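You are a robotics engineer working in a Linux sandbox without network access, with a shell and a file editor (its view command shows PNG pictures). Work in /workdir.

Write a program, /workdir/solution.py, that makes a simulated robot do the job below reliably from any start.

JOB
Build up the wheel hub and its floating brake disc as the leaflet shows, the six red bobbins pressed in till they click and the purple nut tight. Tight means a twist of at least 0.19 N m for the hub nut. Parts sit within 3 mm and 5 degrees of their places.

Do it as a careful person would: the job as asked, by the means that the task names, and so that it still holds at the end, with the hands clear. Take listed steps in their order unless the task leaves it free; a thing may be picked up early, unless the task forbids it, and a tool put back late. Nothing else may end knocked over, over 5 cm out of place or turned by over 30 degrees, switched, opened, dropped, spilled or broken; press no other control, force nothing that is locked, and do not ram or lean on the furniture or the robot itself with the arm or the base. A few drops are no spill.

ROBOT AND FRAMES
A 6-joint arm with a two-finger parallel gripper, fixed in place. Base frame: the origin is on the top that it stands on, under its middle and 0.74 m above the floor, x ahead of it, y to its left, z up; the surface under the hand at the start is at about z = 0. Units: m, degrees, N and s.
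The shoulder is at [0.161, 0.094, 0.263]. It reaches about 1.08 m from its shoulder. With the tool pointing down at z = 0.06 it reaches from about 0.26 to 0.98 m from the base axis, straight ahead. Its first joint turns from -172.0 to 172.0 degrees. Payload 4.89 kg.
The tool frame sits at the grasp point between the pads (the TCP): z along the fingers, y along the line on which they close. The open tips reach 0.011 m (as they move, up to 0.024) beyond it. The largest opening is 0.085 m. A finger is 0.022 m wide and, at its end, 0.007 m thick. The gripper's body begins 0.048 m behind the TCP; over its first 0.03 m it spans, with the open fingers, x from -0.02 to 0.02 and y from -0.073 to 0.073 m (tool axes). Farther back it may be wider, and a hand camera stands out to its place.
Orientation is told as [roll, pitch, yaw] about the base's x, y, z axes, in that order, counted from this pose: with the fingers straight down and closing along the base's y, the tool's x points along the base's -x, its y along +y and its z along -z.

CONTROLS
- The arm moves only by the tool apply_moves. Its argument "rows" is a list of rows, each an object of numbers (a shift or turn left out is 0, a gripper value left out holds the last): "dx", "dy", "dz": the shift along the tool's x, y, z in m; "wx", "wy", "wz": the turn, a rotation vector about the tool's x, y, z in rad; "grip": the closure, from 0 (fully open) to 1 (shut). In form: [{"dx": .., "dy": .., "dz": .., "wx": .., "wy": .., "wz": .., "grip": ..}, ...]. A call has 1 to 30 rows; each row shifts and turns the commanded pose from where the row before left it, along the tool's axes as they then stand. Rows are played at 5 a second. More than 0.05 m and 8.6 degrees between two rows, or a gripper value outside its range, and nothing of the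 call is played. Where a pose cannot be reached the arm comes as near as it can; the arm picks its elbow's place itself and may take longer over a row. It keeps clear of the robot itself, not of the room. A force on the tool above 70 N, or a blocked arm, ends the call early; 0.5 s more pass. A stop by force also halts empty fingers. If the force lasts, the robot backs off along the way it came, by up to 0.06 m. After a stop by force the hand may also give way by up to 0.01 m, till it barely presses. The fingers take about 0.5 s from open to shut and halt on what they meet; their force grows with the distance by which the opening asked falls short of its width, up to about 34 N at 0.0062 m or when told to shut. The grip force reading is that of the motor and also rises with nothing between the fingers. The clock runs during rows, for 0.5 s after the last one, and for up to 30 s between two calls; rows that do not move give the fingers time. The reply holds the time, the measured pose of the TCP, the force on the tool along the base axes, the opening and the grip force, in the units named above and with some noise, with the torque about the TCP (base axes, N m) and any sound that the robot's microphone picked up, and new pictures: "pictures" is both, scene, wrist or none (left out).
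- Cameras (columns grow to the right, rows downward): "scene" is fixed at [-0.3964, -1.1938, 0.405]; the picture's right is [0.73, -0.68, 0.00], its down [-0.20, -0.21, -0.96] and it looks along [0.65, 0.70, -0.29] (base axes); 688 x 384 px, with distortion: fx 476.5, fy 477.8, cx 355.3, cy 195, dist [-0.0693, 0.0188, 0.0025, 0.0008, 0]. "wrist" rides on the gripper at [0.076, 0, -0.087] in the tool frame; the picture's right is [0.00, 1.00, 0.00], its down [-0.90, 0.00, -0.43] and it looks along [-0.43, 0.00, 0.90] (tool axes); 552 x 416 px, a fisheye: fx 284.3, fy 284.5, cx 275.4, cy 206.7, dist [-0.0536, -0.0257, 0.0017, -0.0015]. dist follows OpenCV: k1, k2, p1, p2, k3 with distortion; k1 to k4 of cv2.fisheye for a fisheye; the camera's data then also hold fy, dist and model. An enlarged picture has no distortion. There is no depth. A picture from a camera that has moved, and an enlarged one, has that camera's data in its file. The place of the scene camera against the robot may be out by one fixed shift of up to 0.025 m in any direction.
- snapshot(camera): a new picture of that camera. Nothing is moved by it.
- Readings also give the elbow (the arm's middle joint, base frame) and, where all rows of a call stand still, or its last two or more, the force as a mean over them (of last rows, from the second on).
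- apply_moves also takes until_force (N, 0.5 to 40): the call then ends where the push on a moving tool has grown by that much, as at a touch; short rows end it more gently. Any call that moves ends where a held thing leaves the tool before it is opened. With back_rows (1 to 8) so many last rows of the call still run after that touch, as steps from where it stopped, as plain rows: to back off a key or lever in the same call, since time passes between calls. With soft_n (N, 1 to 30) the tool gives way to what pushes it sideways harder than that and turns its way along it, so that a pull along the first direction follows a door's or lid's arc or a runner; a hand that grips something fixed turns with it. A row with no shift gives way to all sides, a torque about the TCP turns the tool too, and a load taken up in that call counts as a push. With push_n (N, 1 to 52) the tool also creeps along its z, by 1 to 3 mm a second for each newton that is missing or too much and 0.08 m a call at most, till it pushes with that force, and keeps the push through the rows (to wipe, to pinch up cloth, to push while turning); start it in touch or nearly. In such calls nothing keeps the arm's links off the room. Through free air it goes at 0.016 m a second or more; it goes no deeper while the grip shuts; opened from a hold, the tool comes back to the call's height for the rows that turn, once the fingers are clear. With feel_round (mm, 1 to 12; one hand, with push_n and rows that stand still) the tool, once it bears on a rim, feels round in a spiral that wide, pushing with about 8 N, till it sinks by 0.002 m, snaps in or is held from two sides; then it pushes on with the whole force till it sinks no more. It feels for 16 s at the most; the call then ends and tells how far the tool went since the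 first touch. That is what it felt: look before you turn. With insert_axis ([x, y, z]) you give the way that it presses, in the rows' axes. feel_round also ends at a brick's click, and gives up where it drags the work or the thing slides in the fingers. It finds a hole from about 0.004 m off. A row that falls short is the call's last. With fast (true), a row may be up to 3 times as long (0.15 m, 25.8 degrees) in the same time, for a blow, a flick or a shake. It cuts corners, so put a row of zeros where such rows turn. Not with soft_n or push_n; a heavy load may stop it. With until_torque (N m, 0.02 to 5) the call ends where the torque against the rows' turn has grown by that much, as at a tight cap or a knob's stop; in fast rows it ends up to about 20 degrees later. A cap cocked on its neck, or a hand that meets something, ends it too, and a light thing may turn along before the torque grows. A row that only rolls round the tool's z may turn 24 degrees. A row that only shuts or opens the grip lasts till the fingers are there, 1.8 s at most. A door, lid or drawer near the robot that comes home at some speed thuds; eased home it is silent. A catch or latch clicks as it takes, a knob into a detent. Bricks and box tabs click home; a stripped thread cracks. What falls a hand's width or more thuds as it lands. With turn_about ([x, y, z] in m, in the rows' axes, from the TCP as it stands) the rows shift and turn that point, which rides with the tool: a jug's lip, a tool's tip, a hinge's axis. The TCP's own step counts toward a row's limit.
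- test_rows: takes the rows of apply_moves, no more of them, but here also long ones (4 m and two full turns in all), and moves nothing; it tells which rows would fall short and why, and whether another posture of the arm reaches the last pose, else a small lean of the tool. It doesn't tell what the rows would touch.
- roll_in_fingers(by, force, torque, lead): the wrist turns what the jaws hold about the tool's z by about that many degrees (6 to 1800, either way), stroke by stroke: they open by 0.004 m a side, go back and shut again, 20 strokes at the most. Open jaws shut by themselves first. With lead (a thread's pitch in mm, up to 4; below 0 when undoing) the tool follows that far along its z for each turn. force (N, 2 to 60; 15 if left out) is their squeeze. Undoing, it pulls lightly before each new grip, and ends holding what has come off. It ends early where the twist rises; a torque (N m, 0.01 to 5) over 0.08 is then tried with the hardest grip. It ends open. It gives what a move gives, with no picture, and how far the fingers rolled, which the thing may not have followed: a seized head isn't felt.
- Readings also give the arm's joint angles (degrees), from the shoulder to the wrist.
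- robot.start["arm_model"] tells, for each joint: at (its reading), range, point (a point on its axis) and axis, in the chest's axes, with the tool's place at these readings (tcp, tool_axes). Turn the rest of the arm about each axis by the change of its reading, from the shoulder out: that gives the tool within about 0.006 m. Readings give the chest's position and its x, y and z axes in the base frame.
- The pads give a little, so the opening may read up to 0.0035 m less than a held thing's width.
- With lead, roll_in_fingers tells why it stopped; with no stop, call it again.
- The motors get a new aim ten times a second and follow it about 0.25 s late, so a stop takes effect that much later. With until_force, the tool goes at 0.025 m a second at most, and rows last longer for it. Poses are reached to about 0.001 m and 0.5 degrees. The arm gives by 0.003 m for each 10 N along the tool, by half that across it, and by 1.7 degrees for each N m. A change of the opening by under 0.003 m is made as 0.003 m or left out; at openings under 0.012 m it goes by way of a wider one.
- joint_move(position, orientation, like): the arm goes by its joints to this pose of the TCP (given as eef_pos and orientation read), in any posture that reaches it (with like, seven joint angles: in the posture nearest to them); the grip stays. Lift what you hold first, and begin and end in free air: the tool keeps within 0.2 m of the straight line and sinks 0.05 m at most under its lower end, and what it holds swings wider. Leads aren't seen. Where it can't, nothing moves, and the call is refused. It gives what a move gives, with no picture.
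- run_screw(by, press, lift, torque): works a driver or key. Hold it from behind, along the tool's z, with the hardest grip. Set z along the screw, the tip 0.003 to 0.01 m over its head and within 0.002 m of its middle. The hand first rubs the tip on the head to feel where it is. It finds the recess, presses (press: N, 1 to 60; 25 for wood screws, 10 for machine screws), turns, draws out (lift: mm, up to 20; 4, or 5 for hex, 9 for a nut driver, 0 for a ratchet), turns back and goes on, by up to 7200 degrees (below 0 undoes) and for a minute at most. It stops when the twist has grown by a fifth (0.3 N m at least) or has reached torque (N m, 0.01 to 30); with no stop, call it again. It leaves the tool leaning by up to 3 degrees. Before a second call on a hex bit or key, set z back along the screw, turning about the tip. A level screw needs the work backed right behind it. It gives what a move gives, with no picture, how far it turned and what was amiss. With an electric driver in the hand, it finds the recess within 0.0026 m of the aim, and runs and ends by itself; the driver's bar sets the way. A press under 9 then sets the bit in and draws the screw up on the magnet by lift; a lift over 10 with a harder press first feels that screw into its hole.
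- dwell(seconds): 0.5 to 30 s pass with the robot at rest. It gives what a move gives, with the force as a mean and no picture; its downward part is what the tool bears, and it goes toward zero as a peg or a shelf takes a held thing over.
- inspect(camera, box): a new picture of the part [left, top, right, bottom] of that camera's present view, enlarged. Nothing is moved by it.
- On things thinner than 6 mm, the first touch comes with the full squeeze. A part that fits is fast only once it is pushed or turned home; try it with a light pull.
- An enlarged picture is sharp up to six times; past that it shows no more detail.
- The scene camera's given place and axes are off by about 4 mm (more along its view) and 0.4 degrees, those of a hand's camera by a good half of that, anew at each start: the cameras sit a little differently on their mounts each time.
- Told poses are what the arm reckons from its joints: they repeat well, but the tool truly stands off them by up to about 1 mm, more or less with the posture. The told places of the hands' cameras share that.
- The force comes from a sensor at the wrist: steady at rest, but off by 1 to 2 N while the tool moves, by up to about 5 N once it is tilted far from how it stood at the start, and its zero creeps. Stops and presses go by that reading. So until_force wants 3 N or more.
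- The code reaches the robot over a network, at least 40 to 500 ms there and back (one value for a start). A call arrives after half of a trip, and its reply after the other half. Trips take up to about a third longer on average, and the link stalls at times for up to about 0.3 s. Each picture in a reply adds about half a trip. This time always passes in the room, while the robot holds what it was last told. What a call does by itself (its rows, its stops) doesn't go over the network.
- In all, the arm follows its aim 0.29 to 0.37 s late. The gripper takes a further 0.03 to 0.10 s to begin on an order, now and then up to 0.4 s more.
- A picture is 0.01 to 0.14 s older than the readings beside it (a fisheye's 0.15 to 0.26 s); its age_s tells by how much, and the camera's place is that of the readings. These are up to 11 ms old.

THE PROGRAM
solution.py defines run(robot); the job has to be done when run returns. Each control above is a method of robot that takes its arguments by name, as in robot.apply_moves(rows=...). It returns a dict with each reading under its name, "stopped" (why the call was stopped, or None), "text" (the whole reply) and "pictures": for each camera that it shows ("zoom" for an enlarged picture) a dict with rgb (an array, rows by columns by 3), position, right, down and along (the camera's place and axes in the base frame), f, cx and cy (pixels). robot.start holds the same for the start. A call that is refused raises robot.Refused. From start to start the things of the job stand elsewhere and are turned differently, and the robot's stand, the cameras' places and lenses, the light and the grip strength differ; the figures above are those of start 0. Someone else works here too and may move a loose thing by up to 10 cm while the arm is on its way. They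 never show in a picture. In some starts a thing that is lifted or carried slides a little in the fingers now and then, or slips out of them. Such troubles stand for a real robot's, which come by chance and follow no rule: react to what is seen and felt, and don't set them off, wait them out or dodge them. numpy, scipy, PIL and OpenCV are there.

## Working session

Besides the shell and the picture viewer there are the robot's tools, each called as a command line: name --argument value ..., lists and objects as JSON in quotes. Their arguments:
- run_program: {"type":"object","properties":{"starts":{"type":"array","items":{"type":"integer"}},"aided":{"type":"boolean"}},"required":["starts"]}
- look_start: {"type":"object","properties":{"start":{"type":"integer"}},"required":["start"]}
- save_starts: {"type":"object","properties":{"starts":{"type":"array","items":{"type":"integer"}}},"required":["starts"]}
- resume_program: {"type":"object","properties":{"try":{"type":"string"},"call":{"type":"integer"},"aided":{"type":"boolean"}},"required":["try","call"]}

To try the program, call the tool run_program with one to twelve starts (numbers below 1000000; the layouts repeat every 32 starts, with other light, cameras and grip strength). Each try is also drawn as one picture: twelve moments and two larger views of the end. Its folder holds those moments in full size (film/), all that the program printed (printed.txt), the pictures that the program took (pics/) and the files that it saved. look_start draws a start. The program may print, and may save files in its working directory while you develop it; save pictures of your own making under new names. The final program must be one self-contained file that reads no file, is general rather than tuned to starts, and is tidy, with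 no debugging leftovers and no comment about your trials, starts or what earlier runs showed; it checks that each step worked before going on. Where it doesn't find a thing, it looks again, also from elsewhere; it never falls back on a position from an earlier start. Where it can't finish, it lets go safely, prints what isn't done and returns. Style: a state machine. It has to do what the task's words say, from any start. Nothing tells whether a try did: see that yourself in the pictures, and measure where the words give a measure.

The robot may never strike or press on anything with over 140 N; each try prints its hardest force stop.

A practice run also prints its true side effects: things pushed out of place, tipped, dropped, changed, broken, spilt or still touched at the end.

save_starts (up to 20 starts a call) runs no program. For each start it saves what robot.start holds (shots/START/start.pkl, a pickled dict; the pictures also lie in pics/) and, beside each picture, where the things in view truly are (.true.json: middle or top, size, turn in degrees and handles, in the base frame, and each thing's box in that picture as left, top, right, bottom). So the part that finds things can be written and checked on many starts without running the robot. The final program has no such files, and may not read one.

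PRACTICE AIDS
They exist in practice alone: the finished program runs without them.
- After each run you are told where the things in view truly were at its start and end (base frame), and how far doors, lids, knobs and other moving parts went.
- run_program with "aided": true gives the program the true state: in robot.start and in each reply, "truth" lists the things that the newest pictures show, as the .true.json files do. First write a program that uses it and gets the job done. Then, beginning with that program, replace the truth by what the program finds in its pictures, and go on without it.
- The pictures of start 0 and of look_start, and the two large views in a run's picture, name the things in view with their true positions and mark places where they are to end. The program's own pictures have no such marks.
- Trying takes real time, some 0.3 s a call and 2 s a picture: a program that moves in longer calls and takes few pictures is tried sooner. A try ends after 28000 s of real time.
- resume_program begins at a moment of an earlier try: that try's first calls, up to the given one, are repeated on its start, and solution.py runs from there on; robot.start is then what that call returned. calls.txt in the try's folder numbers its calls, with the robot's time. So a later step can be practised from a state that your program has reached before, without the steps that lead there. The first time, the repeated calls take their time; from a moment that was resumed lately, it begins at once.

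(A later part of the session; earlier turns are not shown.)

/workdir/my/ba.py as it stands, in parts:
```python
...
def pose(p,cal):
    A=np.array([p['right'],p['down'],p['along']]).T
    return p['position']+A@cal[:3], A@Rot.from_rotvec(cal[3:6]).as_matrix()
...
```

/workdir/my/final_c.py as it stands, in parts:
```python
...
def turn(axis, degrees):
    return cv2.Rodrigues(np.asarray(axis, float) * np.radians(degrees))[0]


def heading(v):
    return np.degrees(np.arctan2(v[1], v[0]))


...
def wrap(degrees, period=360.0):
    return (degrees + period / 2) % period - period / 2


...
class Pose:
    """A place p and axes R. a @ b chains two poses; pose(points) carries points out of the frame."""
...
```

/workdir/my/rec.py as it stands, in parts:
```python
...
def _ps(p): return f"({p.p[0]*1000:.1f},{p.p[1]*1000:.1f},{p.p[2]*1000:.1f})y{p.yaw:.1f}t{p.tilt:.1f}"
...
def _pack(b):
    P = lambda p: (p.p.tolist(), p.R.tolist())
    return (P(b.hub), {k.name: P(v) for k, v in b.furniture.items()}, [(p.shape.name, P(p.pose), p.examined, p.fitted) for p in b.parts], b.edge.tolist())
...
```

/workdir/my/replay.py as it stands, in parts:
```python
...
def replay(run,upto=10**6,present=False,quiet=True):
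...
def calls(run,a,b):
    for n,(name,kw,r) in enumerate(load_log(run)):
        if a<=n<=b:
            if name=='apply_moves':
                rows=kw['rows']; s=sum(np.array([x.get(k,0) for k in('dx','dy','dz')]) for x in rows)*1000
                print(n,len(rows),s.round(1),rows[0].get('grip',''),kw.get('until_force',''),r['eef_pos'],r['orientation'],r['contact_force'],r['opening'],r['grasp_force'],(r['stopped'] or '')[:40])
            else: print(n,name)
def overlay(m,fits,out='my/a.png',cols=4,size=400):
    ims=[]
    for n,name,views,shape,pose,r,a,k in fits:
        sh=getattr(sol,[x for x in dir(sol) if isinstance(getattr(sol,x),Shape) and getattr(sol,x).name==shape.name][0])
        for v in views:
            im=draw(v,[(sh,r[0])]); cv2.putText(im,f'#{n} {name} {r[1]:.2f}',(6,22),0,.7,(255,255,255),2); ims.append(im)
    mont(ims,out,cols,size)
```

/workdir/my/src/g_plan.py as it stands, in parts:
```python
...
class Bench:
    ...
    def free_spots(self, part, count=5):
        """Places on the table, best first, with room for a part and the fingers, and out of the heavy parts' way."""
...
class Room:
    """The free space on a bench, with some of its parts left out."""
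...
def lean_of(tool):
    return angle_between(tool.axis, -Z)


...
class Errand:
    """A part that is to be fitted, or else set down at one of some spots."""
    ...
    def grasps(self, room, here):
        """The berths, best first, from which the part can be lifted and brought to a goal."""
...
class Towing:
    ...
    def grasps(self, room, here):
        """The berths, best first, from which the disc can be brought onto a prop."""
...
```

```bash
cd /workdir; cat my/replay.py; cat my/t_357.py; cat my/dev.py; cat my/build.py
```

```text
"""replay.py RUN [src]: feeds a try's replies to its own solution.py (or to the present source); keeps every fit in FITS."""
from dev import *
import io,contextlib,os
class End(Exception): pass
def load_log(run):
    log=pickle.load(open(f'/workdir/runs/{run}/log.pkl','rb'))
    files=sorted(glob.glob(f'/workdir/runs/{run}/pics/*.png'),key=lambda f:(int(os.path.basename(f).split('_')[0]),f))
    it=iter(files)
    for n,(name,kw,r) in enumerate(log):
        for c in sorted(r['pictures']):
            f=next(it); assert f.endswith(c+'.png'),(f,c,n); r['pictures'][c]['file']=f
    return log
def with_rgb(r):
    for p in r['pictures'].values():
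        if 'rgb' not in p: p['rgb']=cv2.imread(p['file'])[...,::-1].copy()
    return r
class Replay:
    class Refused(Exception): pass
    def __init__(s,log,upto): s.log,s.n,s.upto=log,0,upto; s.start=with_rgb(log[0][2])
    def __getattr__(s,name):
        def call(**kw):
            s.n+=1
            if s.n>=len(s.log) or s.n>s.upto: raise End('end')
            if s.log[s.n][0]!=name: raise End(f'out of step at {s.n}: {name} vs {s.log[s.n][0]}')
            return with_rgb(s.log[s.n][2])
        return call
def replay(run,upto=10**6,present=False,quiet=True):
    src=''.join(open(f).read() for f in sorted(glob.glob('/workdir/my/src/*.py')))+open('/workdir/my/rec.py').read() if present else open(f'/workdir/runs/{run}/solution.py').read()
    m=types.ModuleType('rp'); sys.modules['rp']=m; exec(compile(src,'rp.py','exec'),m.__dict__)
    m.FITS=[]; rec=m._Rec(Replay(load_log(run),upto)); m._HOOK=lambda *a:m.FITS.append((rec.n,)+a)
    m.A=m._begin(rec) if hasattr(m,"_begin") else m.Assembly(rec)
    with contextlib.redirect_stdout(io.StringIO() if quiet else sys.stdout):
        try: m.A.run()
        except Exception as e: print(repr(e),file=sys.stderr)
    return m
def views_at(run,ns,mount=None):
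    """the pictures of these calls as views of the present source"""
    log=load_log(run); out=[]
    if mount is None:
        t=re.search(r'mount \[(.*?)\] \[(.*?)\]',open(glob.glob(f'/workdir/runs/{run}/[dp][er][vi]*.txt')[0]).read()); mount=np.r_[np.array(t[1].split(),float)/1000,np.radians(np.array(t[2].split(),float))]
    for n in ns:
        r=[x[2] for x in log[:n+1] if 'eef_pos' in x[2] and x[0]=='apply_moves' or x[0] in('start','roll_in_fingers')][-1]
        out.append(View(list(with_rgb(log[n][2])['pictures'].values())[-1],tool_of(r),r['opening'],mount))
    return out
def pics(run): return [(n,os.path.basename(p['file'])) for n,(a,k,r) in enumerate(load_log(run)) for p in r['pictures'].values()]
def calls(run,a,b):
    for n,(name,kw,r) in enumerate(load_log(run)):
        if a<=n<=b:
            if name=='apply_moves':
                rows=kw['rows']; s=sum(np.array([x.get(k,0) for k in('dx','dy','dz')]) for x in rows)*1000
                print(n,len(rows),s.round(1),rows[0].get('grip',''),kw.get('until_force',''),r['eef_pos'],r['orientation'],r['contact_force'],r['opening'],r['grasp_force'],(r['stopped'] or '')[:40])
            else: print(n,name)
def overlay(m,fits,out='my/a.png',cols=4,size=400):
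    ims=[]
    for n,name,views,shape,pose,r,a,k in fits:
        sh=getattr(sol,[x for x in dir(sol) if isinstance(getattr(sol,x),Shape) and getattr(sol,x).name==shape.name][0])
        for v in views:
            im=draw(v,[(sh,r[0])]); cv2.putText(im,f'#{n} {name} {r[1]:.2f}',(6,22),0,.7,(255,255,255),2); ims.append(im)
    mont(ims,out,cols,size)
from replay import *
m=replay('060_start357',469)
A=m.A; b=A.bench; part=[p for p in b.loose() if p.shape.name=='bobbin'][0]
print(m._ps(b.hub.inverse()@part.pose), b.hub.inverse()(part.middle), b.from_edge(part.middle), m.WALL.low, m.WALL.high)
print(b.hub.inverse()(np.c_[b.edge[:,0],np.zeros(len(b.edge))]).round(2)[:,:2].tolist())
room=m.Room(b,part); here=A.arm.aim
import time
for name,e in (('park',m.Errand(part,b.free_spots(part))),('park2',m.Errand(part,b.free_spots(part),righting=False)),('drag',m.Dragging(part))):
    g=list(itertools.islice(e.grasps(room,here),6)); print(name,len(g),[(round(m.lean_of(x.tool)),round(x.tool.yaw),round(x.cost)) for x in g])
    for x in g: print('  routes',len(list(itertools.islice(room.routes(here,x.hover,x.opening),3))))
print(b.free_spots(part))
pickle.dump(m._pack(b),open('/tmp/b357.pkl','wb'))
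for yaw in range(0,360,30):
    print(yaw,[ (lean,round(room.for_hand(t,0.031)*1000,1),round(m.posture(t).strain,1)) for lean in (0,20,40,60) for t in [m.grasp_tool(m.flat_pose(part.middle*[1,1,0]+0.003*Z,yaw),lean,0.017)]])
import sys,glob,pickle,json,types,re
sys.path.insert(0,'/workdir/my')
import numpy as np,cv2
np.set_printoptions(precision=4,suppress=True,linewidth=200)
src=''.join(open(f).read() for f in sorted(glob.glob('/workdir/my/src/*.py')))
sol=types.ModuleType('sol'); sys.modules['sol']=sol
import linecache; linecache.cache['sol.py']=(len(src),None,src.splitlines(True),'sol.py')
exec(compile(src,'sol.py','exec'),sol.__dict__)
from sol import *
from mont import mont
from base import rot_of
def tool_of(r): return Pose(r['eef_pos'],rot_of(r['orientation']))
def view_of(r,cam='wrist',mount=np.zeros(6),pic=None): return View(pic or r['pictures'][cam],tool_of(r),r['opening'],mount)
def draw(v,items=(),mask=True):
    im=(255*(v.rgb[...,::-1]/255)**.75).astype(np.uint8).copy()
    if mask: im[v.usable<.5]=im[v.usable<.5]//2+np.array([60,0,0],np.uint8)
    for sh,pose in items:
        P=pose(sh.outline[:,:3]) if sh is not BOBBIN else pose(np.vstack([circle(8.5,19)[:,:3],circle(8.5,10)[:,:3],circle(4.8,1,count=20)[:,:3]]))
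        for u,o in zip(v.project(P),v.sees(P,placed(sh.solids,pose))):
            if abs(u).max()<3000: cv2.circle(im,tuple(int(round(c*16)) for c in u),14,(0,255,0) if o else (255,0,255),-1,cv2.LINE_AA,4)
    return im
NAMES={'disc carrier':CARRIER,'floating brake disc':DISC,'toothed ring':TOOTHED_RING,'wheel bearing':BEARING,'bearing spacer':SPACER,'disc bobbin':BOBBIN,'hub nut':NUT}
def truth_of(i):
    T={}
    L=json.load(open(f'/workdir/shots/{i}/pics/000_scene.true.json'))['things']+json.load(open(f'/workdir/shots/{i}/pics/000_wrist.true.json'))['things']
    for f in glob.glob(f'/workdir/runs/014_start{i}/survey.pkl'):
        for r in pickle.load(open(f,'rb')): L+=r['truth']
    for x in L: T[x['name'],tuple(x['centre'])]=x
    return list(T.values())
def ps(p): return f"({p.p[0]*1000:.1f},{p.p[1]*1000:.1f},{p.p[2]*1000:.1f}) yaw {p.yaw:.1f} tilt {p.tilt:.1f}"
def unpack(v):
    rgb,p,R,f,c,model,dist,tp,tR,op,mount=v
    return View(dict(rgb=rgb,position=p,right=R[:,0],down=R[:,1],along=R[:,2],f=f[0],fy=f[1],cx=c[0],cy=c[1],model=model,dist=dist),Pose(tp,tR),op,mount)
def solids_of(L): return [Solid(a,b,c,Pose(p,R)) for a,b,c,p,R in L]
SH={s.name:s for s in (CARRIER,DISC,BOBBIN,TOOTHED_RING,BEARING,SPACER,NUT)}
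import glob,sys
"""build.py [final | resume RUN CALL [state [stop]]]"""
code=''.join(open(f).read() for f in sorted(glob.glob('/workdir/my/src/*.py')))
if sys.argv[1:]!=['final']: code+=open('/workdir/my/rec.py').read()
if sys.argv[1:2]==['drop']: code=code.replace('_DROP = None','_DROP = '+sys.argv[2])
if sys.argv[1:]==['fresh']: code=code.replace('_RESUME = None','_RESUME = dict(fresh=1)')
if sys.argv[1:2]==['resume']:
    from replay import *
    m=replay(sys.argv[2],int(sys.argv[3]))
    g={}; exec(open('/workdir/my/rec.py').read().split('def _pack')[1].split('def _unpack')[0].join(['def _pack','']),g)
    R=dict(bench=g['_pack'](m.A.bench),mount=m.A.arm.mount.tolist(),state=(sys.argv[4:5] or ['recover'])[0],stop=int((sys.argv[5:6] or [0])[0]))
    code=code.replace('_RESUME = None','_RESUME = '+repr(R)); print(len(m.A.bench.fitted()),'fitted')
open('/workdir/solution.py','w').write(code); compile(code,'solution.py','exec'); print(len(code.splitlines()),'lines')
```

```bash
cd /workdir; grep -n -v "^ *$" runs/061_start367/dev.txt | cut -c1-200 | sed -n 260,400p; cat > my/t_367.py <<'EOF'
from replay import *
m=replay('061_start367',435)
A=m.A; b=A.bench; part=A.part
pickle.dump(m._pack(b),open('/tmp/b367.pkl','wb'))
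print(m._ps(part.pose), m.heading(part.pose.axis))
here=A.arm.aim
import time
p0=part.pose
for spot in ([0.451,-0.135],[0.49,-0.05],[0.59,-0.09],[0.45,-0.6],[0.2,-0.75]):
  for a in range(0,360,30):
    part.pose=m.Pose(np.r_[spot,p0.p[2]],m.turn(Z,a)@p0.R)
    room=m.Room(b,part); t=time.time()
    e=m.Errand(part,b.free_spots(part))
    g=list(itertools.islice(e.grasps(room,here),2)); print(spot,round(m.wrap(m.heading(part.pose.axis)-m.heading(part.pose.p))),[(round(m.lean_of(x.tool)),round(x.tool.yaw),round(x.cost)) for x in g],round(time.time()-t,1))
EOF
cd my && python3 t_367.py
```

```text
260:#713 1358s carry bobbin
261:   ref bobb (471.2,87.3,38.7)y-20.2t90.5 d=[-0.5,-1.0,0.3] a=0.5 s=1.00
262:#716 1361s park bobbin
263:      #718 p=[0.4858, 0.084, 0.0259] F=[0.3, 0.2, 0.5] M=[-0.07, 0.04, 0.01] stopped in row 12: the force on the tool changed by as much as was ask
264:   left at (471.0,88.7,8.4)y-20.2t90.5 goal (471.2,88.4,8.4)y-20.2t90.0
265:#720 1371s examine bobbin
266:   rec bobb (471.1,88.9,8.6)y-20.4t90.6 d=[0.1,0.1,0.2] a=0.3 s=0.85
267:#727 1382s approach bobbin
268:   park lean 0 yaw -20 open 31 cost 0
269:   ref bobb (470.9,88.8,8.6)y-20.0t90.6 d=[-0.2,-0.1,0.0] a=0.4 s=0.88
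270:#734 1399s carry bobbin
271:   ref bobb (430.7,87.4,38.7)y-20.0t90.3 d=[-0.5,-0.5,-0.5] a=0.3 s=0.97
272:#737 1402s park bobbin
273:      #739 p=[0.4458, 0.084, 0.0261] F=[0.4, 0.6, 0.8] M=[-0.13, 0.03, 0.02] stopped in row 11: the force on the tool changed by as much as was ask
274:   left at (431.0,88.7,8.1)y-20.0t90.3 goal (431.2,88.5,8.7)y-20.0t90.6
275:#741 1411s examine bobbin
276:   rec bobb (431.2,87.9,8.2)y-17.6t89.4 d=[0.1,-0.8,0.1] a=2.1 s=0.76
277:#748 1424s approach bobbin
278:   park lean 45 yaw -18 open 31 cost 2
279:   ref bobb (431.3,88.2,8.2)y-19.7t89.4 d=[0.2,0.3,0.0] a=2.1 s=0.88
280:#756 1443s carry bobbin
281:   ref bobb (479.5,99.2,32.7)y-5.3t4.3 d=[-11.5,10.4,2.1] a=4.2 s=0.58
282:   ref bobb (490.3,86.7,30.0)y-5.3t1.9 d=[-0.2,-1.5,-0.6] a=2.1 s=0.66
283:#762 1453s park bobbin
284:      #764 p=[0.4908, 0.0909, 0.0332] F=[1.1, -0.1, 2.2] M=[-0.02, 0.11, 0.05] stopped in row 4: the force on the tool changed by as much as was aske
285:   left at (491.3,88.7,5.5)y-5.4t1.9 goal (491.2,88.4,0.0)y-5.2t0.0
286:#765 1460s carry bobbin
287:   ref bobb (551.4,89.7,30.3)y-5.1t2.7 d=[-0.3,1.9,0.9] a=2.6 s=0.62
288:#768 1464s park bobbin
289:      #770 p=[0.552, 0.0878, 0.0333] F=[0.6, 0.0, 1.7] M=[-0.01, 0.11, 0.06] stopped in row 11: the force on the tool changed by as much as was ask
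290:   left at (551.9,87.9,6.4)y-5.6t0.3 goal (551.2,88.2,0.0)y-5.2t0.0
291:#771 1470s carry bobbin
292:   ref bobb (489.5,29.9,30.5)y-25.6t2.4 d=[-1.4,1.1,0.9] a=2.6 s=0.75
293:#774 1475s park bobbin
294:      #776 p=[0.4921, 0.0263, 0.0342] F=[1.0, 0.4, 2.1] M=[0.03, 0.15, 0.06] stopped in row 11: the force on the tool changed by as much as was ask
295:   left at (490.9,28.6,8.3)y-25.1t0.2 goal (491.0,28.4,0.0)y-25.2t0.0
296:#777 1481s carry bobbin
297:   ref bobb (431.4,27.5,29.9)y-65.3t1.2 d=[-0.0,-0.8,-0.4] a=1.3 s=0.57
298:#780 1487s park bobbin
299:      #781 p=[0.4303, 0.0271, 0.034] F=[1.5, -1.1, 2.3] M=[0.22, 0.16, 0.0] stopped in row 11: the force on the tool changed by as much as was ask
300:   left at (431.0,28.8,7.7)y-65.2t1.2 goal (431.0,28.5,0.9)y-65.2t0.0
301:#782 1492s carry bobbin
302:   ref bobb (430.9,-31.9,30.5)y-65.3t1.1 d=[0.2,-0.4,-0.6] a=1.0 s=0.60
303:#785 1496s park bobbin
304:      #786 p=[0.4302, -0.0328, 0.0338] F=[1.7, -1.2, 2.7] M=[0.23, 0.2, -0.05] stopped in row 11: the force on the tool changed by as much as was ask
305:   left at (431.1,-32.2,6.8)y-65.3t1.1 goal (430.9,-31.5,0.4)y-65.2t0.0
306:#787 1501s carry bobbin
307:Hitch in carry: there is no way to put the bobbin down
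308:#787 1501s recover bobbin
309:      #791 p=[0.4703, -0.0712, 0.0332] F=[2.1, -1.7, 2.4] M=[0.29, 0.2, -0.06] stopped in row 12: the force on the tool changed by as much as was ask
310:#794 1517s survey bobbin
311:#816 1553s take_stock bobbin
312:   bobb[468,-89,0] toot[429,-693,0] bear[490,-856,0] bear[321,-737,0] spac[287,-877,0] nut[40,-683,0]
313:   leaflet (163.3,-2.2,0.0)y0.1t0.0 bobbin board (-150.2,-0.9,0.0)y0.3t0.0 disc rest (-75.6,269.1,0.0)y82.4t0.0
314:#816 1553s examine bobbin
315:   rec bobb (468.7,-88.3,-0.4)y0.0t0.2 d=[0.6,1.0,-0.4] a=0.2 s=0.92
316:#823 1581s approach bobbin
317:   fit lean 0 yaw -150 open 31 cost 0
318:   ref bobb (468.7,-88.0,-0.4)y-0.0t0.0 d=[-0.0,0.3,0.0] a=0.0 s=0.82
319:#830 1594s carry bobbin
320:   ref bobb (274.8,-380.3,67.8)y-15.0t0.5 d=[0.4,-0.8,0.6] a=0.5 s=0.80
321:#833 1600s lower bobbin
322:   ref bobb (275.2,-379.6,51.2)y-15.0t0.2 d=[0.1,-0.4,0.0] a=0.5 s=0.80
323:   sight [0.69 0.4  0.  ]
324:      #843 p=[0.276, -0.3782, 0.0727] F=[0.3, -0.1, 0.7] M=[-0.04, 0.04, 0.03] stopped in row 11: the force on the tool changed by as much as was ask
325:   left at (276.1,-379.2,36.4)y-15.0t0.0 goal (275.5,-379.6,36.4)y-15.0t0.0
326:#845 1620s press bobbin
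327:      #849 p=[0.2764, -0.379, 0.0802] F=[-0.1, 0.3, 1.1] M=[-0.1, 0.0, 0.0] stopped in row 13: the force on the tool changed by as much as was ask
328:      #852 p=[0.2759, -0.3793, 0.0785] F=[-1.5, 6.9, 26.3] M=[0.06, 0.1, 0.02]  heard: snap
329:#853 1632s examine toothed ring
330:   rec toot (430.0,-692.0,-0.5)y-1.4t0.1 d=[1.3,1.3,-0.5] a=0.1 s=0.96
331:#861 1647s approach toothed ring
332:   fit lean 0 yaw -91 open 72 cost 0
333:   ref toot (430.0,-692.1,-0.5)y-1.4t0.0 d=[-0.0,-0.1,0.0] a=0.0 s=0.97
334:      #869 p=[0.4304, -0.6926, 0.0564] F=[0.2, 0.5, -0.1] M=[-0.11, 0.07, 0.0] stopped in row 8: the held thing left the tool; the commanded pose is 
335:Hitch in lift: the toothed ring slipped out of the fingers
336:#870 1661s recover toothed ring
337:#871 1666s survey toothed ring
338:#890 1693s take_stock toothed ring
339:   toot[432,-693,0] bear[490,-854,0] bear[323,-735,0] spac[288,-876,0] nut[41,-681,0]
340:   leaflet (161.6,0.1,0.0)y0.0t0.0 bobbin board (-149.3,0.7,0.0)y0.0t0.0 disc rest (-73.8,269.9,0.0)y82.3t0.0
341:#890 1693s examine toothed ring
342:   rec toot (431.4,-693.0,-0.2)y-4.9t0.2 d=[-0.3,-0.3,-0.2] a=0.2 s=0.96
343:#896 1717s approach toothed ring
344:   fit lean 0 yaw -140 open 72 cost 0
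345:   ref toot (431.7,-692.7,-0.2)y-4.9t0.0 d=[0.3,0.2,0.0] a=0.0 s=0.96
346:#903 1729s carry toothed ring
347:      #905 p=[0.4098, -0.6321, 0.1535] F=[0.0, -0.2, 0.5] M=[0.0, 0.01, 0.02] stopped in row 12: the held thing left the tool; the commanded pose is heard: thud
348:Hitch in carry: the toothed ring slipped out of the fingers
349:#906 1734s recover toothed ring
350:#907 1739s survey toothed ring
351:#928 1777s take_stock toothed ring
352:   toot[437,-688,0] bear[490,-855,0] bear[322,-737,0] spac[287,-878,0] nut[40,-683,0]
353:   leaflet (164.2,-2.2,0.0)y-0.0t0.0 bobbin board (-149.6,-1.2,0.0)y0.0t0.0 disc rest (-74.2,269.0,0.0)y82.6t0.0
354:#928 1777s examine toothed ring
355:   rec toot (436.9,-686.8,-0.3)y-0.7t0.0 d=[-0.5,1.6,-0.3] a=0.0 s=0.99
356:#934 1800s approach toothed ring
357:   fit lean 0 yaw -16 open 72 cost 0
358:   ref toot (437.0,-686.7,-0.3)y-0.7t0.0 d=[0.1,0.1,0.0] a=0.0 s=0.99
359:#941 1812s carry toothed ring
360:   ref toot (329.7,-411.3,120.8)y-0.1t0.3 d=[-0.4,-0.6,0.2] a=0.1 s=0.96
361:#944 1819s lower toothed ring
362:      #946 p=[0.3296, -0.4104, 0.0774] F=[0.4, 1.1, 1.3] M=[-0.18, 0.06, 0.03] stopped in row 15: the force on the tool changed by as much as was ask
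363:   left at (329.2,-411.3,55.4)y-0.1t0.3 goal (330.1,-411.3,55.0)y0.0t0.0
364:#948 1831s examine toothed ring
365:   rec toot (329.8,-411.5,55.1)y-0.1t0.1 d=[0.6,-0.2,-0.3] a=0.4 s=0.93
366:#955 1841s examine bearing
367:   rec bear (322.5,-736.0,-0.6)y-0.3t0.5 d=[0.5,1.2,-0.6] a=0.5 s=0.87
368:#961 1851s approach bearing
369:   fit lean 0 yaw -0 open 69 cost 0
370:   ref bear (322.4,-736.1,-0.6)y-0.2t0.0 d=[-0.1,-0.2,0.0] a=0.0 s=0.82
371:#969 1864s carry bearing
372:   ref bear (329.9,-412.3,120.8)y-0.2t0.2 d=[-0.1,-0.9,-0.0] a=0.2 s=0.90
373:#972 1872s lower bearing
374:   left at (329.6,-411.1,63.9)y-0.2t0.1 goal (330.1,-411.3,64.0)y0.0t0.0
375:#981 1889s examine bearing
376:   rec bear (329.7,-411.3,63.7)y-0.2t0.2 d=[0.1,-0.2,-0.2] a=0.2 s=0.87
377:#988 1899s examine spacer
378:   rec spac (287.4,-876.2,-0.6)y-0.5t0.1 d=[0.1,1.5,-0.6] a=0.1 s=0.99
379:#995 1911s approach spacer
380:   fit lean 10 yaw -90 open 58 cost 0
381:   ref spac (287.6,-876.3,-0.6)y-0.5t0.0 d=[0.1,-0.1,0.0] a=0.0 s=0.98
382:#1002 1923s carry spacer
383:   ref spac (329.5,-412.0,120.8)y0.0t0.2 d=[0.4,0.0,0.4] a=0.0 s=0.99
384:#1006 1933s lower spacer
385:      #1008 p=[0.3297, -0.4104, 0.1253] F=[0.4, -0.1, 0.2] M=[-0.04, 0.07, 0.03] stopped in row 9: the force on the tool changed by as much as was aske
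386:      #1011 p=[0.33, -0.41, 0.1021] F=[0.1, -0.2, 1.3] M=[-0.01, 0.1, 0.04] stopped in row 11: the force on the tool changed by as much as was ask
387:   left at (330.5,-411.2,74.3)y0.0t0.2 goal (330.1,-411.3,74.0)y0.0t0.0
388:#1013 1949s examine spacer
389:   rec spac (330.4,-411.3,73.5)y0.0t0.4 d=[-0.1,-0.1,-0.8] a=0.5 s=0.93
390:#1020 1960s examine bearing
391:   rec bear (489.9,-853.9,-0.4)y0.0t0.1 d=[0.1,1.5,-0.4] a=0.1 s=0.92
392:#1026 1972s approach bearing
393:   fit lean 10 yaw -60 open 69 cost 0
394:   ref bear (490.0,-853.8,-0.4)y0.8t0.0 d=[0.1,0.1,0.0] a=0.0 s=0.91
395:#1034 1988s carry bearing
396:   ref bear (330.9,-412.1,119.9)y0.3t0.3 d=[0.4,0.2,0.4] a=0.1 s=0.94
397:#1038 1996s lower bearing
398:      #1045 p=[0.3296, -0.4109, 0.1132] F=[0.4, 0.3, 1.4] M=[-0.02, 0.09, 0.03] stopped in row 11: the force on the tool changed by as much as was ask
399:   left at (330.2,-411.3,89.5)y0.3t0.3 goal (330.1,-411.3,89.0)y0.0t0.0
400:#1047 2012s examine bearing
(451.4,-135.4,8.5)y-16.9t89.6 -20.38806362306987
[0.451, -0.135] -4 [] 0.3
[0.451, -0.135] 26 [(28, -170, 0), (28, -170, 0)] 0.3
[0.451, -0.135] 56 [(28, -140, 0), (28, -140, 0)] 0.3
[0.451, -0.135] 86 [(28, -110, 0), (28, -110, 0)] 0.3
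[0.451, -0.135] 116 [(28, -80, 0), (28, -80, 0)] 0.3
[0.451, -0.135] 146 [(28, -50, 0), (28, -50, 0)] 0.3
[0.451, -0.135] 176 [] 0.2
[0.451, -0.135] -154 [(28, 10, 2), (28, 10, 2)] 0.6
[0.451, -0.135] -124 [(28, 40, 0), (28, 40, 0)] 0.5
[0.451, -0.135] -94 [(45, -110, 0), (45, -110, 0)] 0.4
[0.451, -0.135] -64 [(28, -260, 0), (28, -260, 0)] 0.5
[0.451, -0.135] -34 [] 0.3
[0.49, -0.05] -15 [] 0.2
[0.49, -0.05] 15 [(28, -170, 7), (28, -170, 7)] 0.5
[0.49, -0.05] 45 [(28, -140, 0), (28, -140, 0)] 0.2
[0.49, -0.05] 75 [(28, -110, 0), (28, -110, 0)] 0.3
[0.49, -0.05] 105 [(28, -80, 0), (28, -80, 0)] 0.3
[0.49, -0.05] 135 [(28, -50, 0), (28, -50, 0)] 0.2
[0.49, -0.05] 165 [(28, -20, 0), (28, -20, 0)] 0.2
[0.49, -0.05] -165 [(28, 10, 2), (28, 10, 2)] 0.5
[0.49, -0.05] -135 [(28, 40, 0), (28, 40, 0)] 0.5
[0.49, -0.05] -105 [(45, -110, 0), (45, -110, 0)] 0.4
[0.49, -0.05] -75 [(45, -80, 11), (45, -80, 16)] 0.5
[0.49, -0.05] -45 [] 0.3
[0.59, -0.09] -12 [] 0.3
[0.59, -0.09] 18 [] 0.3
[0.59, -0.09] 48 [] 0.5
[0.59, -0.09] 78 [] 0.2
[0.59, -0.09] 108 [(28, -80, 0), (28, -80, 0)] 0.3
[0.59, -0.09] 138 [(28, -50, 0), (28, -50, 0)] 0.3
[0.59, -0.09] 168 [(28, -20, 0), (28, -20, 0)] 0.3
[0.59, -0.09] -162 [(45, -170, 0), (45, -170, 0)] 0.3
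[0.59, -0.09] -132 [(28, 40, 19), (28, 40, 23)] 0.4
[0.59, -0.09] -102 [] 0.3
[0.59, -0.09] -72 [] 0.3
[0.59, -0.09] -42 [] 0.3
[0.45, -0.6] 33 [] 0.5
[0.45, -0.6] 63 [] 0.4
[0.45, -0.6] 93 [] 0.4
[0.45, -0.6] 123 [] 0.5
[0.45, -0.6] 153 [(28, -80, 3), (28, -80, 3)] 0.5
[0.45, -0.6] -177 [(28, -50, 3), (28, -50, 3)] 0.5
[0.45, -0.6] -147 [(28, -20, 0), (28, -20, 0)] 0.3
[0.45, -0.6] -117 [(45, -170, 0), (45, -170, 0)] 0.3
[0.45, -0.6] -87 [(45, -140, 0), (45, -140, 0)] 0.4
[0.45, -0.6] -57 [(45, -110, 0), (45, -110, 0)] 0.5
[0.45, -0.6] -27 [] 0.3
[0.45, -0.6] 3 [] 0.4
[0.2, -0.75] 55 [(28, -200, 0), (28, -200, 0)] 0.2
[0.2, -0.75] 85 [(28, -170, 0), (28, -170, 0)] 0.2
[0.2, -0.75] 115 [(28, -140, 0), (28, -140, 0)] 0.2
[0.2, -0.75] 145 [(28, -110, 0), (28, -110, 0)] 0.2
[0.2, -0.75] 175 [(28, -80, 0), (28, -80, 0)] 0.2
[0.2, -0.75] -155 [(28, -50, 0), (28, -50, 0)] 0.3
[0.2, -0.75] -125 [(28, -20, 0), (28, -20, 0)] 0.3
[0.2, -0.75] -95 [(45, -170, 0), (45, -170, 0)] 0.3
[0.2, -0.75] -65 [(28, 40, 0), (28, 40, 0)] 0.4
[0.2, -0.75] -35 [(28, 70, 0), (28, 70, 0)] 0.4
[0.2, -0.75] -5 [] 0.2
[0.2, -0.75] 25 [(28, -230, 0), (28, -230, 0)] 0.4End('end')
```

```bash
cd /workdir/my; cat > t_367b.py <<'EOF'
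from replay import *
m=replay('061_start367',772)
F=[f for f in m.FITS if f[0]>=745]
for f in F: print(f[0],f[1],f[5][1])
overlay(m,F,'a.png',4,400)
calls('061_start367',748,770)
EOF
python3 t_367b.py; cat src/d_vision.py | sed -n 150,328p
```

```text
748 recognise 0.7625570776255708
753 refit 0.8771929824561403
759 refit 0.5818181818181818
762 refit 0.6607142857142857
768 refit 0.6181818181818182
748 inspect
749 test_rows
750 1 [0 0 0] 0.6375000000000001  [0.4538, 0.0932, 0.0726] [-0.2, -16.7, -150.1] [0.9, 0.0, 0.7] 0.0307 0.1 
751 30 [-12.    2.6   2.9]   [0.4575, 0.0789, 0.0661] [-0.2, 44.3, -19.9] [1.8, -1.0, -0.9] 0.0307 0.1 
752 5 [-0.1 -0.1 -0. ]   [0.4576, 0.079, 0.066] [0.0, 44.8, -18.2] [1.9, -0.9, -0.8] 0.0307 0.0 
753 inspect
754 13 [-28.6   0.6  27.5]  5 [0.4589, 0.0793, 0.0268] [0.0, 44.8, -18.2] [1.7, -0.8, -0.6] 0.0304 0.0 
755 1 [0 0 0] 1.0  [0.4589, 0.0793, 0.0268] [0.0, 44.8, -18.2] [1.8, -1.1, -0.4] 0.0168 29.2 
756 9 [ 24.8  -0.2 -24.4]   [0.4584, 0.08, 0.061] [0.0, 44.8, -18.2] [1.9, -0.8, -1.6] 0.0168 28.7 
757 test_rows
758 29 [-2.2 28.  -1. ]   [0.4776, 0.1014, 0.0597] [-2.4, -44.8, -38.4] [0.9, 0.1, 0.9] 0.0168 29.0 
759 inspect
760 test_rows
761 11 [-11.4  -1.   13.7]   [0.4898, 0.0889, 0.0577] [-1.0, -40.8, -39.4] [0.4, 0.5, 1.1] 0.0168 29.4 
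762 inspect
763 12 [17.2  2.2 19.4]  5 [0.4907, 0.0909, 0.0331] [-1.0, -41.0, -39.4] [0.2, 0.1, 4.2] 0.0168 28.7 
764 13 [ 4.4 -0.2  5.3]  4 [0.4908, 0.0909, 0.0332] [-1.0, -40.8, -39.5] [1.1, -0.1, 2.2] 0.0168 28.9 stopped in row 4: the force on the tool 
765 6 [-16.3  -2.  -17.5]   [0.4903, 0.0889, 0.0568] [-1.0, -40.7, -39.4] [0.6, 0.6, 0.3] 0.0168 29.2 
766 test_rows
767 13 [-34.3  38.6  28.7]   [0.5503, 0.0896, 0.0571] [1.3, -41.7, -40.7] [0.3, 0.9, 0.7] 0.0168 29.0 
768 inspect
769 3 [-1.  -0.1  1.1]   [0.5512, 0.089, 0.0573] [-0.9, -39.6, -39.8] [-0.2, 0.5, 1.0] 0.0168 28.4 
770 12 [16.4 -0.2 20.8]  5 [0.552, 0.0878, 0.0333] [-0.9, -39.6, -39.8] [0.6, 0.0, 1.7] 0.0168 28.7 stopped in row 11: the force on the tool
MOUNT_PLAY = np.array([2 * MM] * 3 + [np.radians(0.04)] * 3)
VIEW_SLACK = 0.04 * MM


def nudged(pose, change, axes):
    return Pose(pose.p + axes @ change[:3], cv2.Rodrigues(axes @ np.radians(change[3:]))[0] @ pose.R)


def outline_scores(views, outline, poses, blur, solids=()):
    """For each pose, how well the outline lies on edges."""
    total, count = np.zeros(len(poses)), np.zeros(len(poses))
    for view in views:
        edges = np.vstack([moved_outline(outline, pose) for pose in poses])
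        uv, across = view.normals(edges)
        seen = view.sees(edges[:, :3], solids).reshape(len(poses), -1)
        strength = view.edge_strength(uv, across, max(0.6, blur * view.pixels_per_metre(poses[0].p)))
        total += (strength.reshape(seen.shape) * seen).sum(1)
        count += seen.sum(1)
    return total / np.maximum(count, 0.5 * count.max() + 1)


def showing(views, outline, shape, pose, solids):
    """The part of a shape's outline that is not hidden in all views."""
    screens = placed(shape.solids, pose) + list(solids)
    seen = np.any([view.sees(pose(outline[:, :3]), screens) for view in views], axis=0)
    return outline[seen] if seen.sum() > 8 else outline


def search_shape(views, shape, pose, span, solids=(), any_turn=True, axes=np.eye(3)):
    """The pose within span of the given one, along the first two axes, whose outline lies best on edges."""
    def best(outline, poses, blur):
        return poses[np.argmax(outline_scores(views, showing(views, outline, shape, pose, solids), poses, blur))]

    outline = shape.round_edges if any_turn and shape.round_edges is not None else shape.outline
    while span > 1.2 * MM:
        steps = np.linspace(-span, span, 17)
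        pose = best(outline, [pose.shifted(axes @ (x, y, 0)) for x in steps for y in steps], span / 12)
        span /= 5
    if any_turn and shape.period:
        turns = np.arange(0, shape.period, np.degrees(0.8 * MM / shape.radius)) - shape.period / 2
        pose = best(shape.other_edges, [pose.spun(a) for a in turns], 0.6 * MM)
    return pose


def breed(score, middle, spread, shrinks, count):
    """A few poses that score well, bred from the best of many random ones. score rates a list of poses."""
    def offspring(parents, changes):
        return [nudged(pose, change * spread, np.eye(3)) for pose in parents for change in changes()]

    random, winners = np.random.default_rng(0), []
    for _ in range(count):
        poses = offspring([middle], lambda: random.uniform(-1, 1, (1500, 6)))
        for shrink in shrinks:
            best = [poses[k] for k in np.argsort(-score(poses, shrink / shrinks[0]))[:20]]
            poses = best + offspring(best, lambda: random.normal(0, shrink, (20, 6)))
        winners.append(poses[0])
    return winners


def search_leaning(views, shape, near, heights, solids):
    """A few guesses, by its edges, at the pose of a part that may lean on something."""
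    def score(poses, coarseness):
        sunk = [pose.p[2] - shape.radius * np.hypot(*pose.axis[:2]) < heights[0] - 4 * MM for pose in poses]
        return outline_scores(views, outline, poses, max(0.5 * MM, blur * coarseness)) - sunk

    outline = showing(views, shape.round_edges, shape, near, solids)[::2]
    span, blur = 12 * MM + shape.radius / 8, 0.8 * MM + shape.radius / 30
    spread = np.array([span, span, np.ptp(heights) / 2, 28, 28, 0])
    return breed(score, Pose([*near.p[:2], np.mean(heights)]), spread, (0.16, 0.12, 0.09, 0.06, 0.04, 0.025), 4)


def fit_shape(views, shape, pose, play, solids=(), windows=(2.5, 1.5, 0.9, 0.6), axes=np.eye(3), mount=None, slack=0):
    """Draws an outline onto the edges in the views. Gives its pose and the share of it that is met.

    play is told along the given axes. If the views' common mount is given, that is adjusted too.
    With slack, each view may slide a little, as the arm stands slightly off the pose that it tells.
    """
    spread = np.r_[play, MOUNT_PLAY * (mount is not None), np.full(2 * len(views), slack)]
    free, values, share = spread > 0, np.zeros(len(spread)), 0.0
    slides = values[12:].reshape(-1, 2)

    def apply(x):
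        values[free] = x * spread[free]
        if mount is not None:
            mount[:] = values[6:12]
        return nudged(pose, values[:6], axes)

    def misses(x):
        now = apply(x)
        return np.concatenate([((view.project(now(points)) + slide * scale - target) * across).sum(1)
                               for slide, (view, scale, points, target, across) in zip(slides, pairs)])

    def costs(x):
        gaps = misses(x)
        return np.r_[np.sign(gaps) * np.sqrt(np.log1p(gaps ** 2)), 0.5 * x]

    values[6:12] = 0 if mount is None else mount
    x = values[free] / spread[free]
    for window in windows:
        now, pairs, seen_count = apply(x), [], 0
        edges = moved_outline(shape.outline, now)
        for view, slide in zip(views, slides):
            scale = view.pixels_per_metre(now.p)
            reach = window * MM * scale
            uv, across = view.normals(edges)
            uv += slide * scale
            offset, found = view.nearest_edges(uv, across, max(2.0, reach))
            seen = view.sees(edges[:, :3], placed(shape.solids, now) + list(solids))
            seen_count += seen.sum()
            use, targets = seen & found, uv + offset[:, None] * across
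            pairs.append((view, scale, shape.outline[use, :3], targets[use], across[use] / max(0.6, reach / 3)))
        if sum(len(pair[2]) for pair in pairs) < 12:
            return pose, 0.0
        x = least_squares(costs, x, max_nfev=12, x_scale="jac").x
        share = (np.abs(misses(x)) < 1.5).sum() / max(seen_count, 0.3 * len(shape.outline))
    return apply(x), share


def refit(views, shape, pose, play, solids=(), axes=np.eye(3)):
    """Corrects a pose that is known to a few mm."""
    windows = np.geomspace(max(1.2, 45 * shape.radius), 0.5, 4)
    rough = search_shape(views, shape, pose, 5 * MM, solids, any_turn=False, axes=axes)
    return fit_shape(views, shape, rough, play, solids, windows, axes)


COMPASS = circle(1 / MM, 0, count=72)[:, :2]


def red_border(view, near):
    """The pixel places round the red patch that lies nearest to a point, or None."""
    red = (view.colours[..., 0] > 0.68) & (view.colours[..., 0] + 0.6 * view.colours[..., 1] > 0.6)
    red = cv2.morphologyEx(red.astype(np.uint8), cv2.MORPH_OPEN, np.ones((5, 5)))
    scale, centre = view.pixels_per_metre(near), view.project(near)
    patches = [c for c in cv2.findContours(red, cv2.RETR_EXTERNAL, cv2.CHAIN_APPROX_NONE)[0]
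               if cv2.contourArea(c) > (7 * MM * scale) ** 2]
    patch = max(patches, key=lambda c: cv2.pointPolygonTest(c, tuple(centre), True), default=None)
    if patch is None or cv2.pointPolygonTest(patch, tuple(centre), True) < -15 * MM * scale:
        return None
    return patch[::max(1, len(patch) // 90), 0].astype(float)


def fit_silhouette(views, borders, head):
    """Draws a bobbin's silhouette onto red borders, starting from a pose of its head."""
    def pose_at(x):
        return nudged(head, np.r_[x * [20 * MM, 20 * MM, 20 * MM, 30, 30], 0], head.R) @ Pose(-BOBBIN_HEAD)

    def misses(x):
        now, gaps = pose_at(x), []
        for view, border in zip(views, borders):
            extents = [(view.project(now(rims[:, :3])) @ COMPASS.T).max(0) for rims in BOBBIN_RIMS]
            outside = np.min([(border @ COMPASS.T - extent).max(1) for extent in extents], axis=0) + 0.5
            gaps.append(outside / view.pixels_per_metre(now.p) / (0.3 * MM))
        return np.concatenate(gaps + [x])

    x = np.zeros(5)
    for width in (6, 1):
        x = least_squares(misses, x, loss="cauchy", f_scale=width, max_nfev=25, x_scale="jac").x
    return pose_at(x)


def triangulate(views, pixels):
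    rays = [view.rays(uv)[0] for view, uv in zip(views, pixels)]
    across = [np.eye(3) - np.outer(ray, ray) for ray in rays]
    return np.linalg.solve(sum(across), sum(a @ view.camera.p for a, view in zip(across, views)))


def bobbin_guesses(views, near):
    """Poses, any way round, in which a bobbin would fill the red patch near a point."""
    borders = [red_border(view, near) for view in views]
    if any(border is None for border in borders):
        return []
    middle = triangulate(views, [border.mean(0) for border in borders])
    axes = [Z, -Z] + [bearing_to(a) for a in range(0, 360, 60)]
    starts = [Pose(middle + 2 * MM * axis, swing(Z, axis)) for axis in axes]
    guesses = [fit_silhouette(views, borders, start) for start in starts]
    plumb = [Pose(guess(BOBBIN_HEAD), start.R) @ Pose(-BOBBIN_HEAD) for guess, start in zip(guesses[:2], starts)]
    return guesses + plumb

End('end')
```

View /workdir/my/a.png

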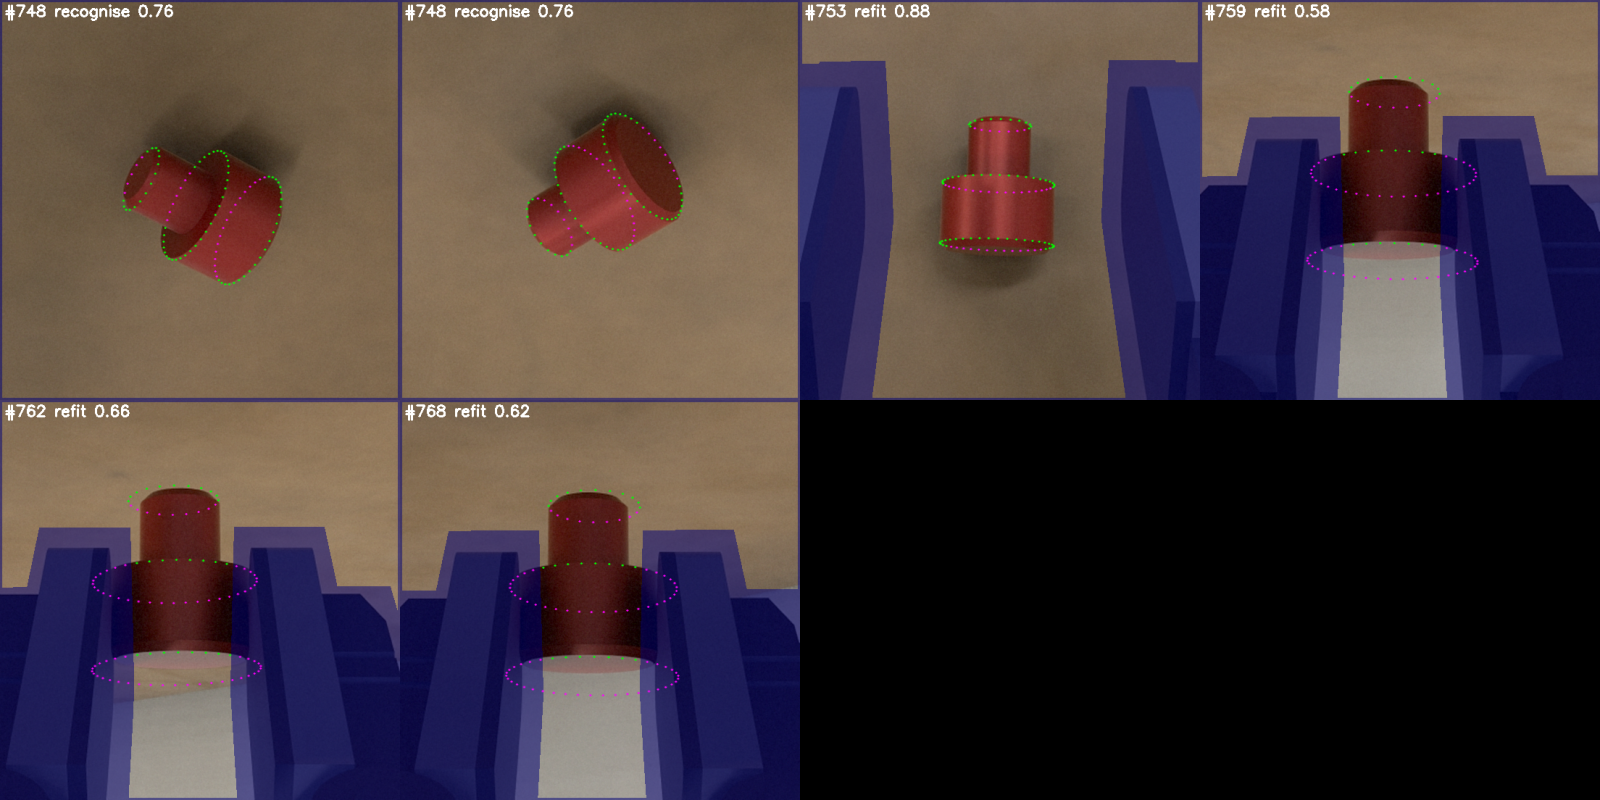

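```bash
cd /workdir; python3 - <<'EOF'
import glob,re,numpy as np,collections
n=collections.Counter()
for f in sorted(glob.glob('runs/0[3-6]*_start*/dev.txt')):
    st=None;mode=''
    for l in open(f):
        m=re.match(r'#\d+ \d+s (\w+) (.*)',l)
        if m: st=m[1]; continue
        m=re.match(r'\s+(fit|park|\w+) lean (-?\d+)',l)
        if m: mode=m[0].strip()
        m=re.match(r'\s+ref (\w+) .* d=\[(.*?)\] a=(\S+) s=(\S+)',l)
        if m and st in('carry','lower'):
            d=np.array(m[2].split(','),float); n[m[1]]+=1
            if np.linalg.norm(d)>3.5 and m[1]!='brak': print(f.split('/')[1],st,mode,m[1],d,m[3],m[4])
print(n)
EOF
cat > my/t_head.py <<'EOF'
from replay import *
import collections,time
m=replay('061_start367',435)
A=m.A; b=A.bench; part=A.part; here=A.arm.aim; p0=part.pose
spots=[]
for c in ([0.451,-0.135],[0.45,-0.6],[0.2,-0.75],[0.1,-0.5],[0.55,-0.3],[0.35,0.0]):
    part.pose=m.Pose(np.r_[c,p0.p[2]],p0.R); spots+=b.free_spots(part,2)
res=collections.defaultdict(list)
for tilt,z in((90,0.0085),(67.7,0.004)):
  for s in spots:
    for a in range(-180,180,20):
        ax=m.turn(Z,m.heading(s)+a)@m.turn(m.Y,tilt)
        part.pose=m.Pose(np.r_[s[:2],z],ax)
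        e=m.Errand(part,spots_c if a>-180 else (spots_c:=b.free_spots(part)))
        res[tilt,a].append(next(e.grasps(m.Room(b,part),here),None) is not None)
for k,v in res.items(): print(k,''.join('#' if x else '.' for x in v))
EOF
cd my; python3 t_head.py
```

```text
037_start100 carry park lean 45 bobb [0.8 4.8 0.1] 4.5 0.85
037_start101 carry park lean 8 bobb [ 1.5 -1.3  2.9] 3.0 0.72
037_start105 carry park lean 28 bobb [0.8 1.8 3.2] 0.6 0.87
038_start113 carry park lean 8 bobb [ 0.1 -1.9  3. ] 2.8 0.81
047_start341 carry park lean 45 bobb [0.6 3.6 0.5] 1.1 0.85
051_start351 carry park lean 8 bobb [-1.1 -2.5  2.8] 2.1 0.79
060_start358 carry fit lean 0 carr [-1.3  0.4 -3.8] 0.5 0.73
060_start360 carry fit lean 10 bobb [-0.9  1.9  2.8] 2.5 0.76
061_start367 carry park lean 8 bobb [ 1.  -3.5  2.8] 2.7 0.78
061_start367 carry park lean 45 bobb [-11.5  10.4   2.1] 4.2 0.58
061_start374 carry park lean 8 bobb [-2.1 -2.2  2.8] 3.3 0.81
Counter({'bobb': 1214, 'brak': 169, 'bear': 158, 'toot': 100, 'carr': 85, 'nut': 85, 'spac': 82})
(90, -180) #..######...
(90, -160) #.#######...
(90, -140) #.####.###..
(90, -120) ######.#####
(90, -100) ########.###
(90, -80) ########.###
(90, -60) .###########
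(90, -40) ..##.###..##
(90, -20) ..##..###.##
(90, 0) ####..##..##
(90, 20) ####.###.###
(90, 40) ##.#####.###
(90, 60) ##.#####.###
(90, 80) ##.#########
(90, 100) ##.#########
(90, 120) ############
(90, 140) #.########.#
(90, 160) #...#####...
(67.7, -180) ############
(67.7, -160) ############
(67.7, -140) ############
(67.7, -120) ############
(67.7, -100) ############
(67.7, -80) ############
(67.7, -60) .###########
(67.7, -40) .###########
(67.7, -20) ..##..###.##
(67.7, 0) #########.##
(67.7, 20) ############
(67.7, 40) ############
(67.7, 60) ############
(67.7, 80) ############
(67.7, 100) ############
(67.7, 120) ############
(67.7, 140) ############
(67.7, 160) ############End('end')
```

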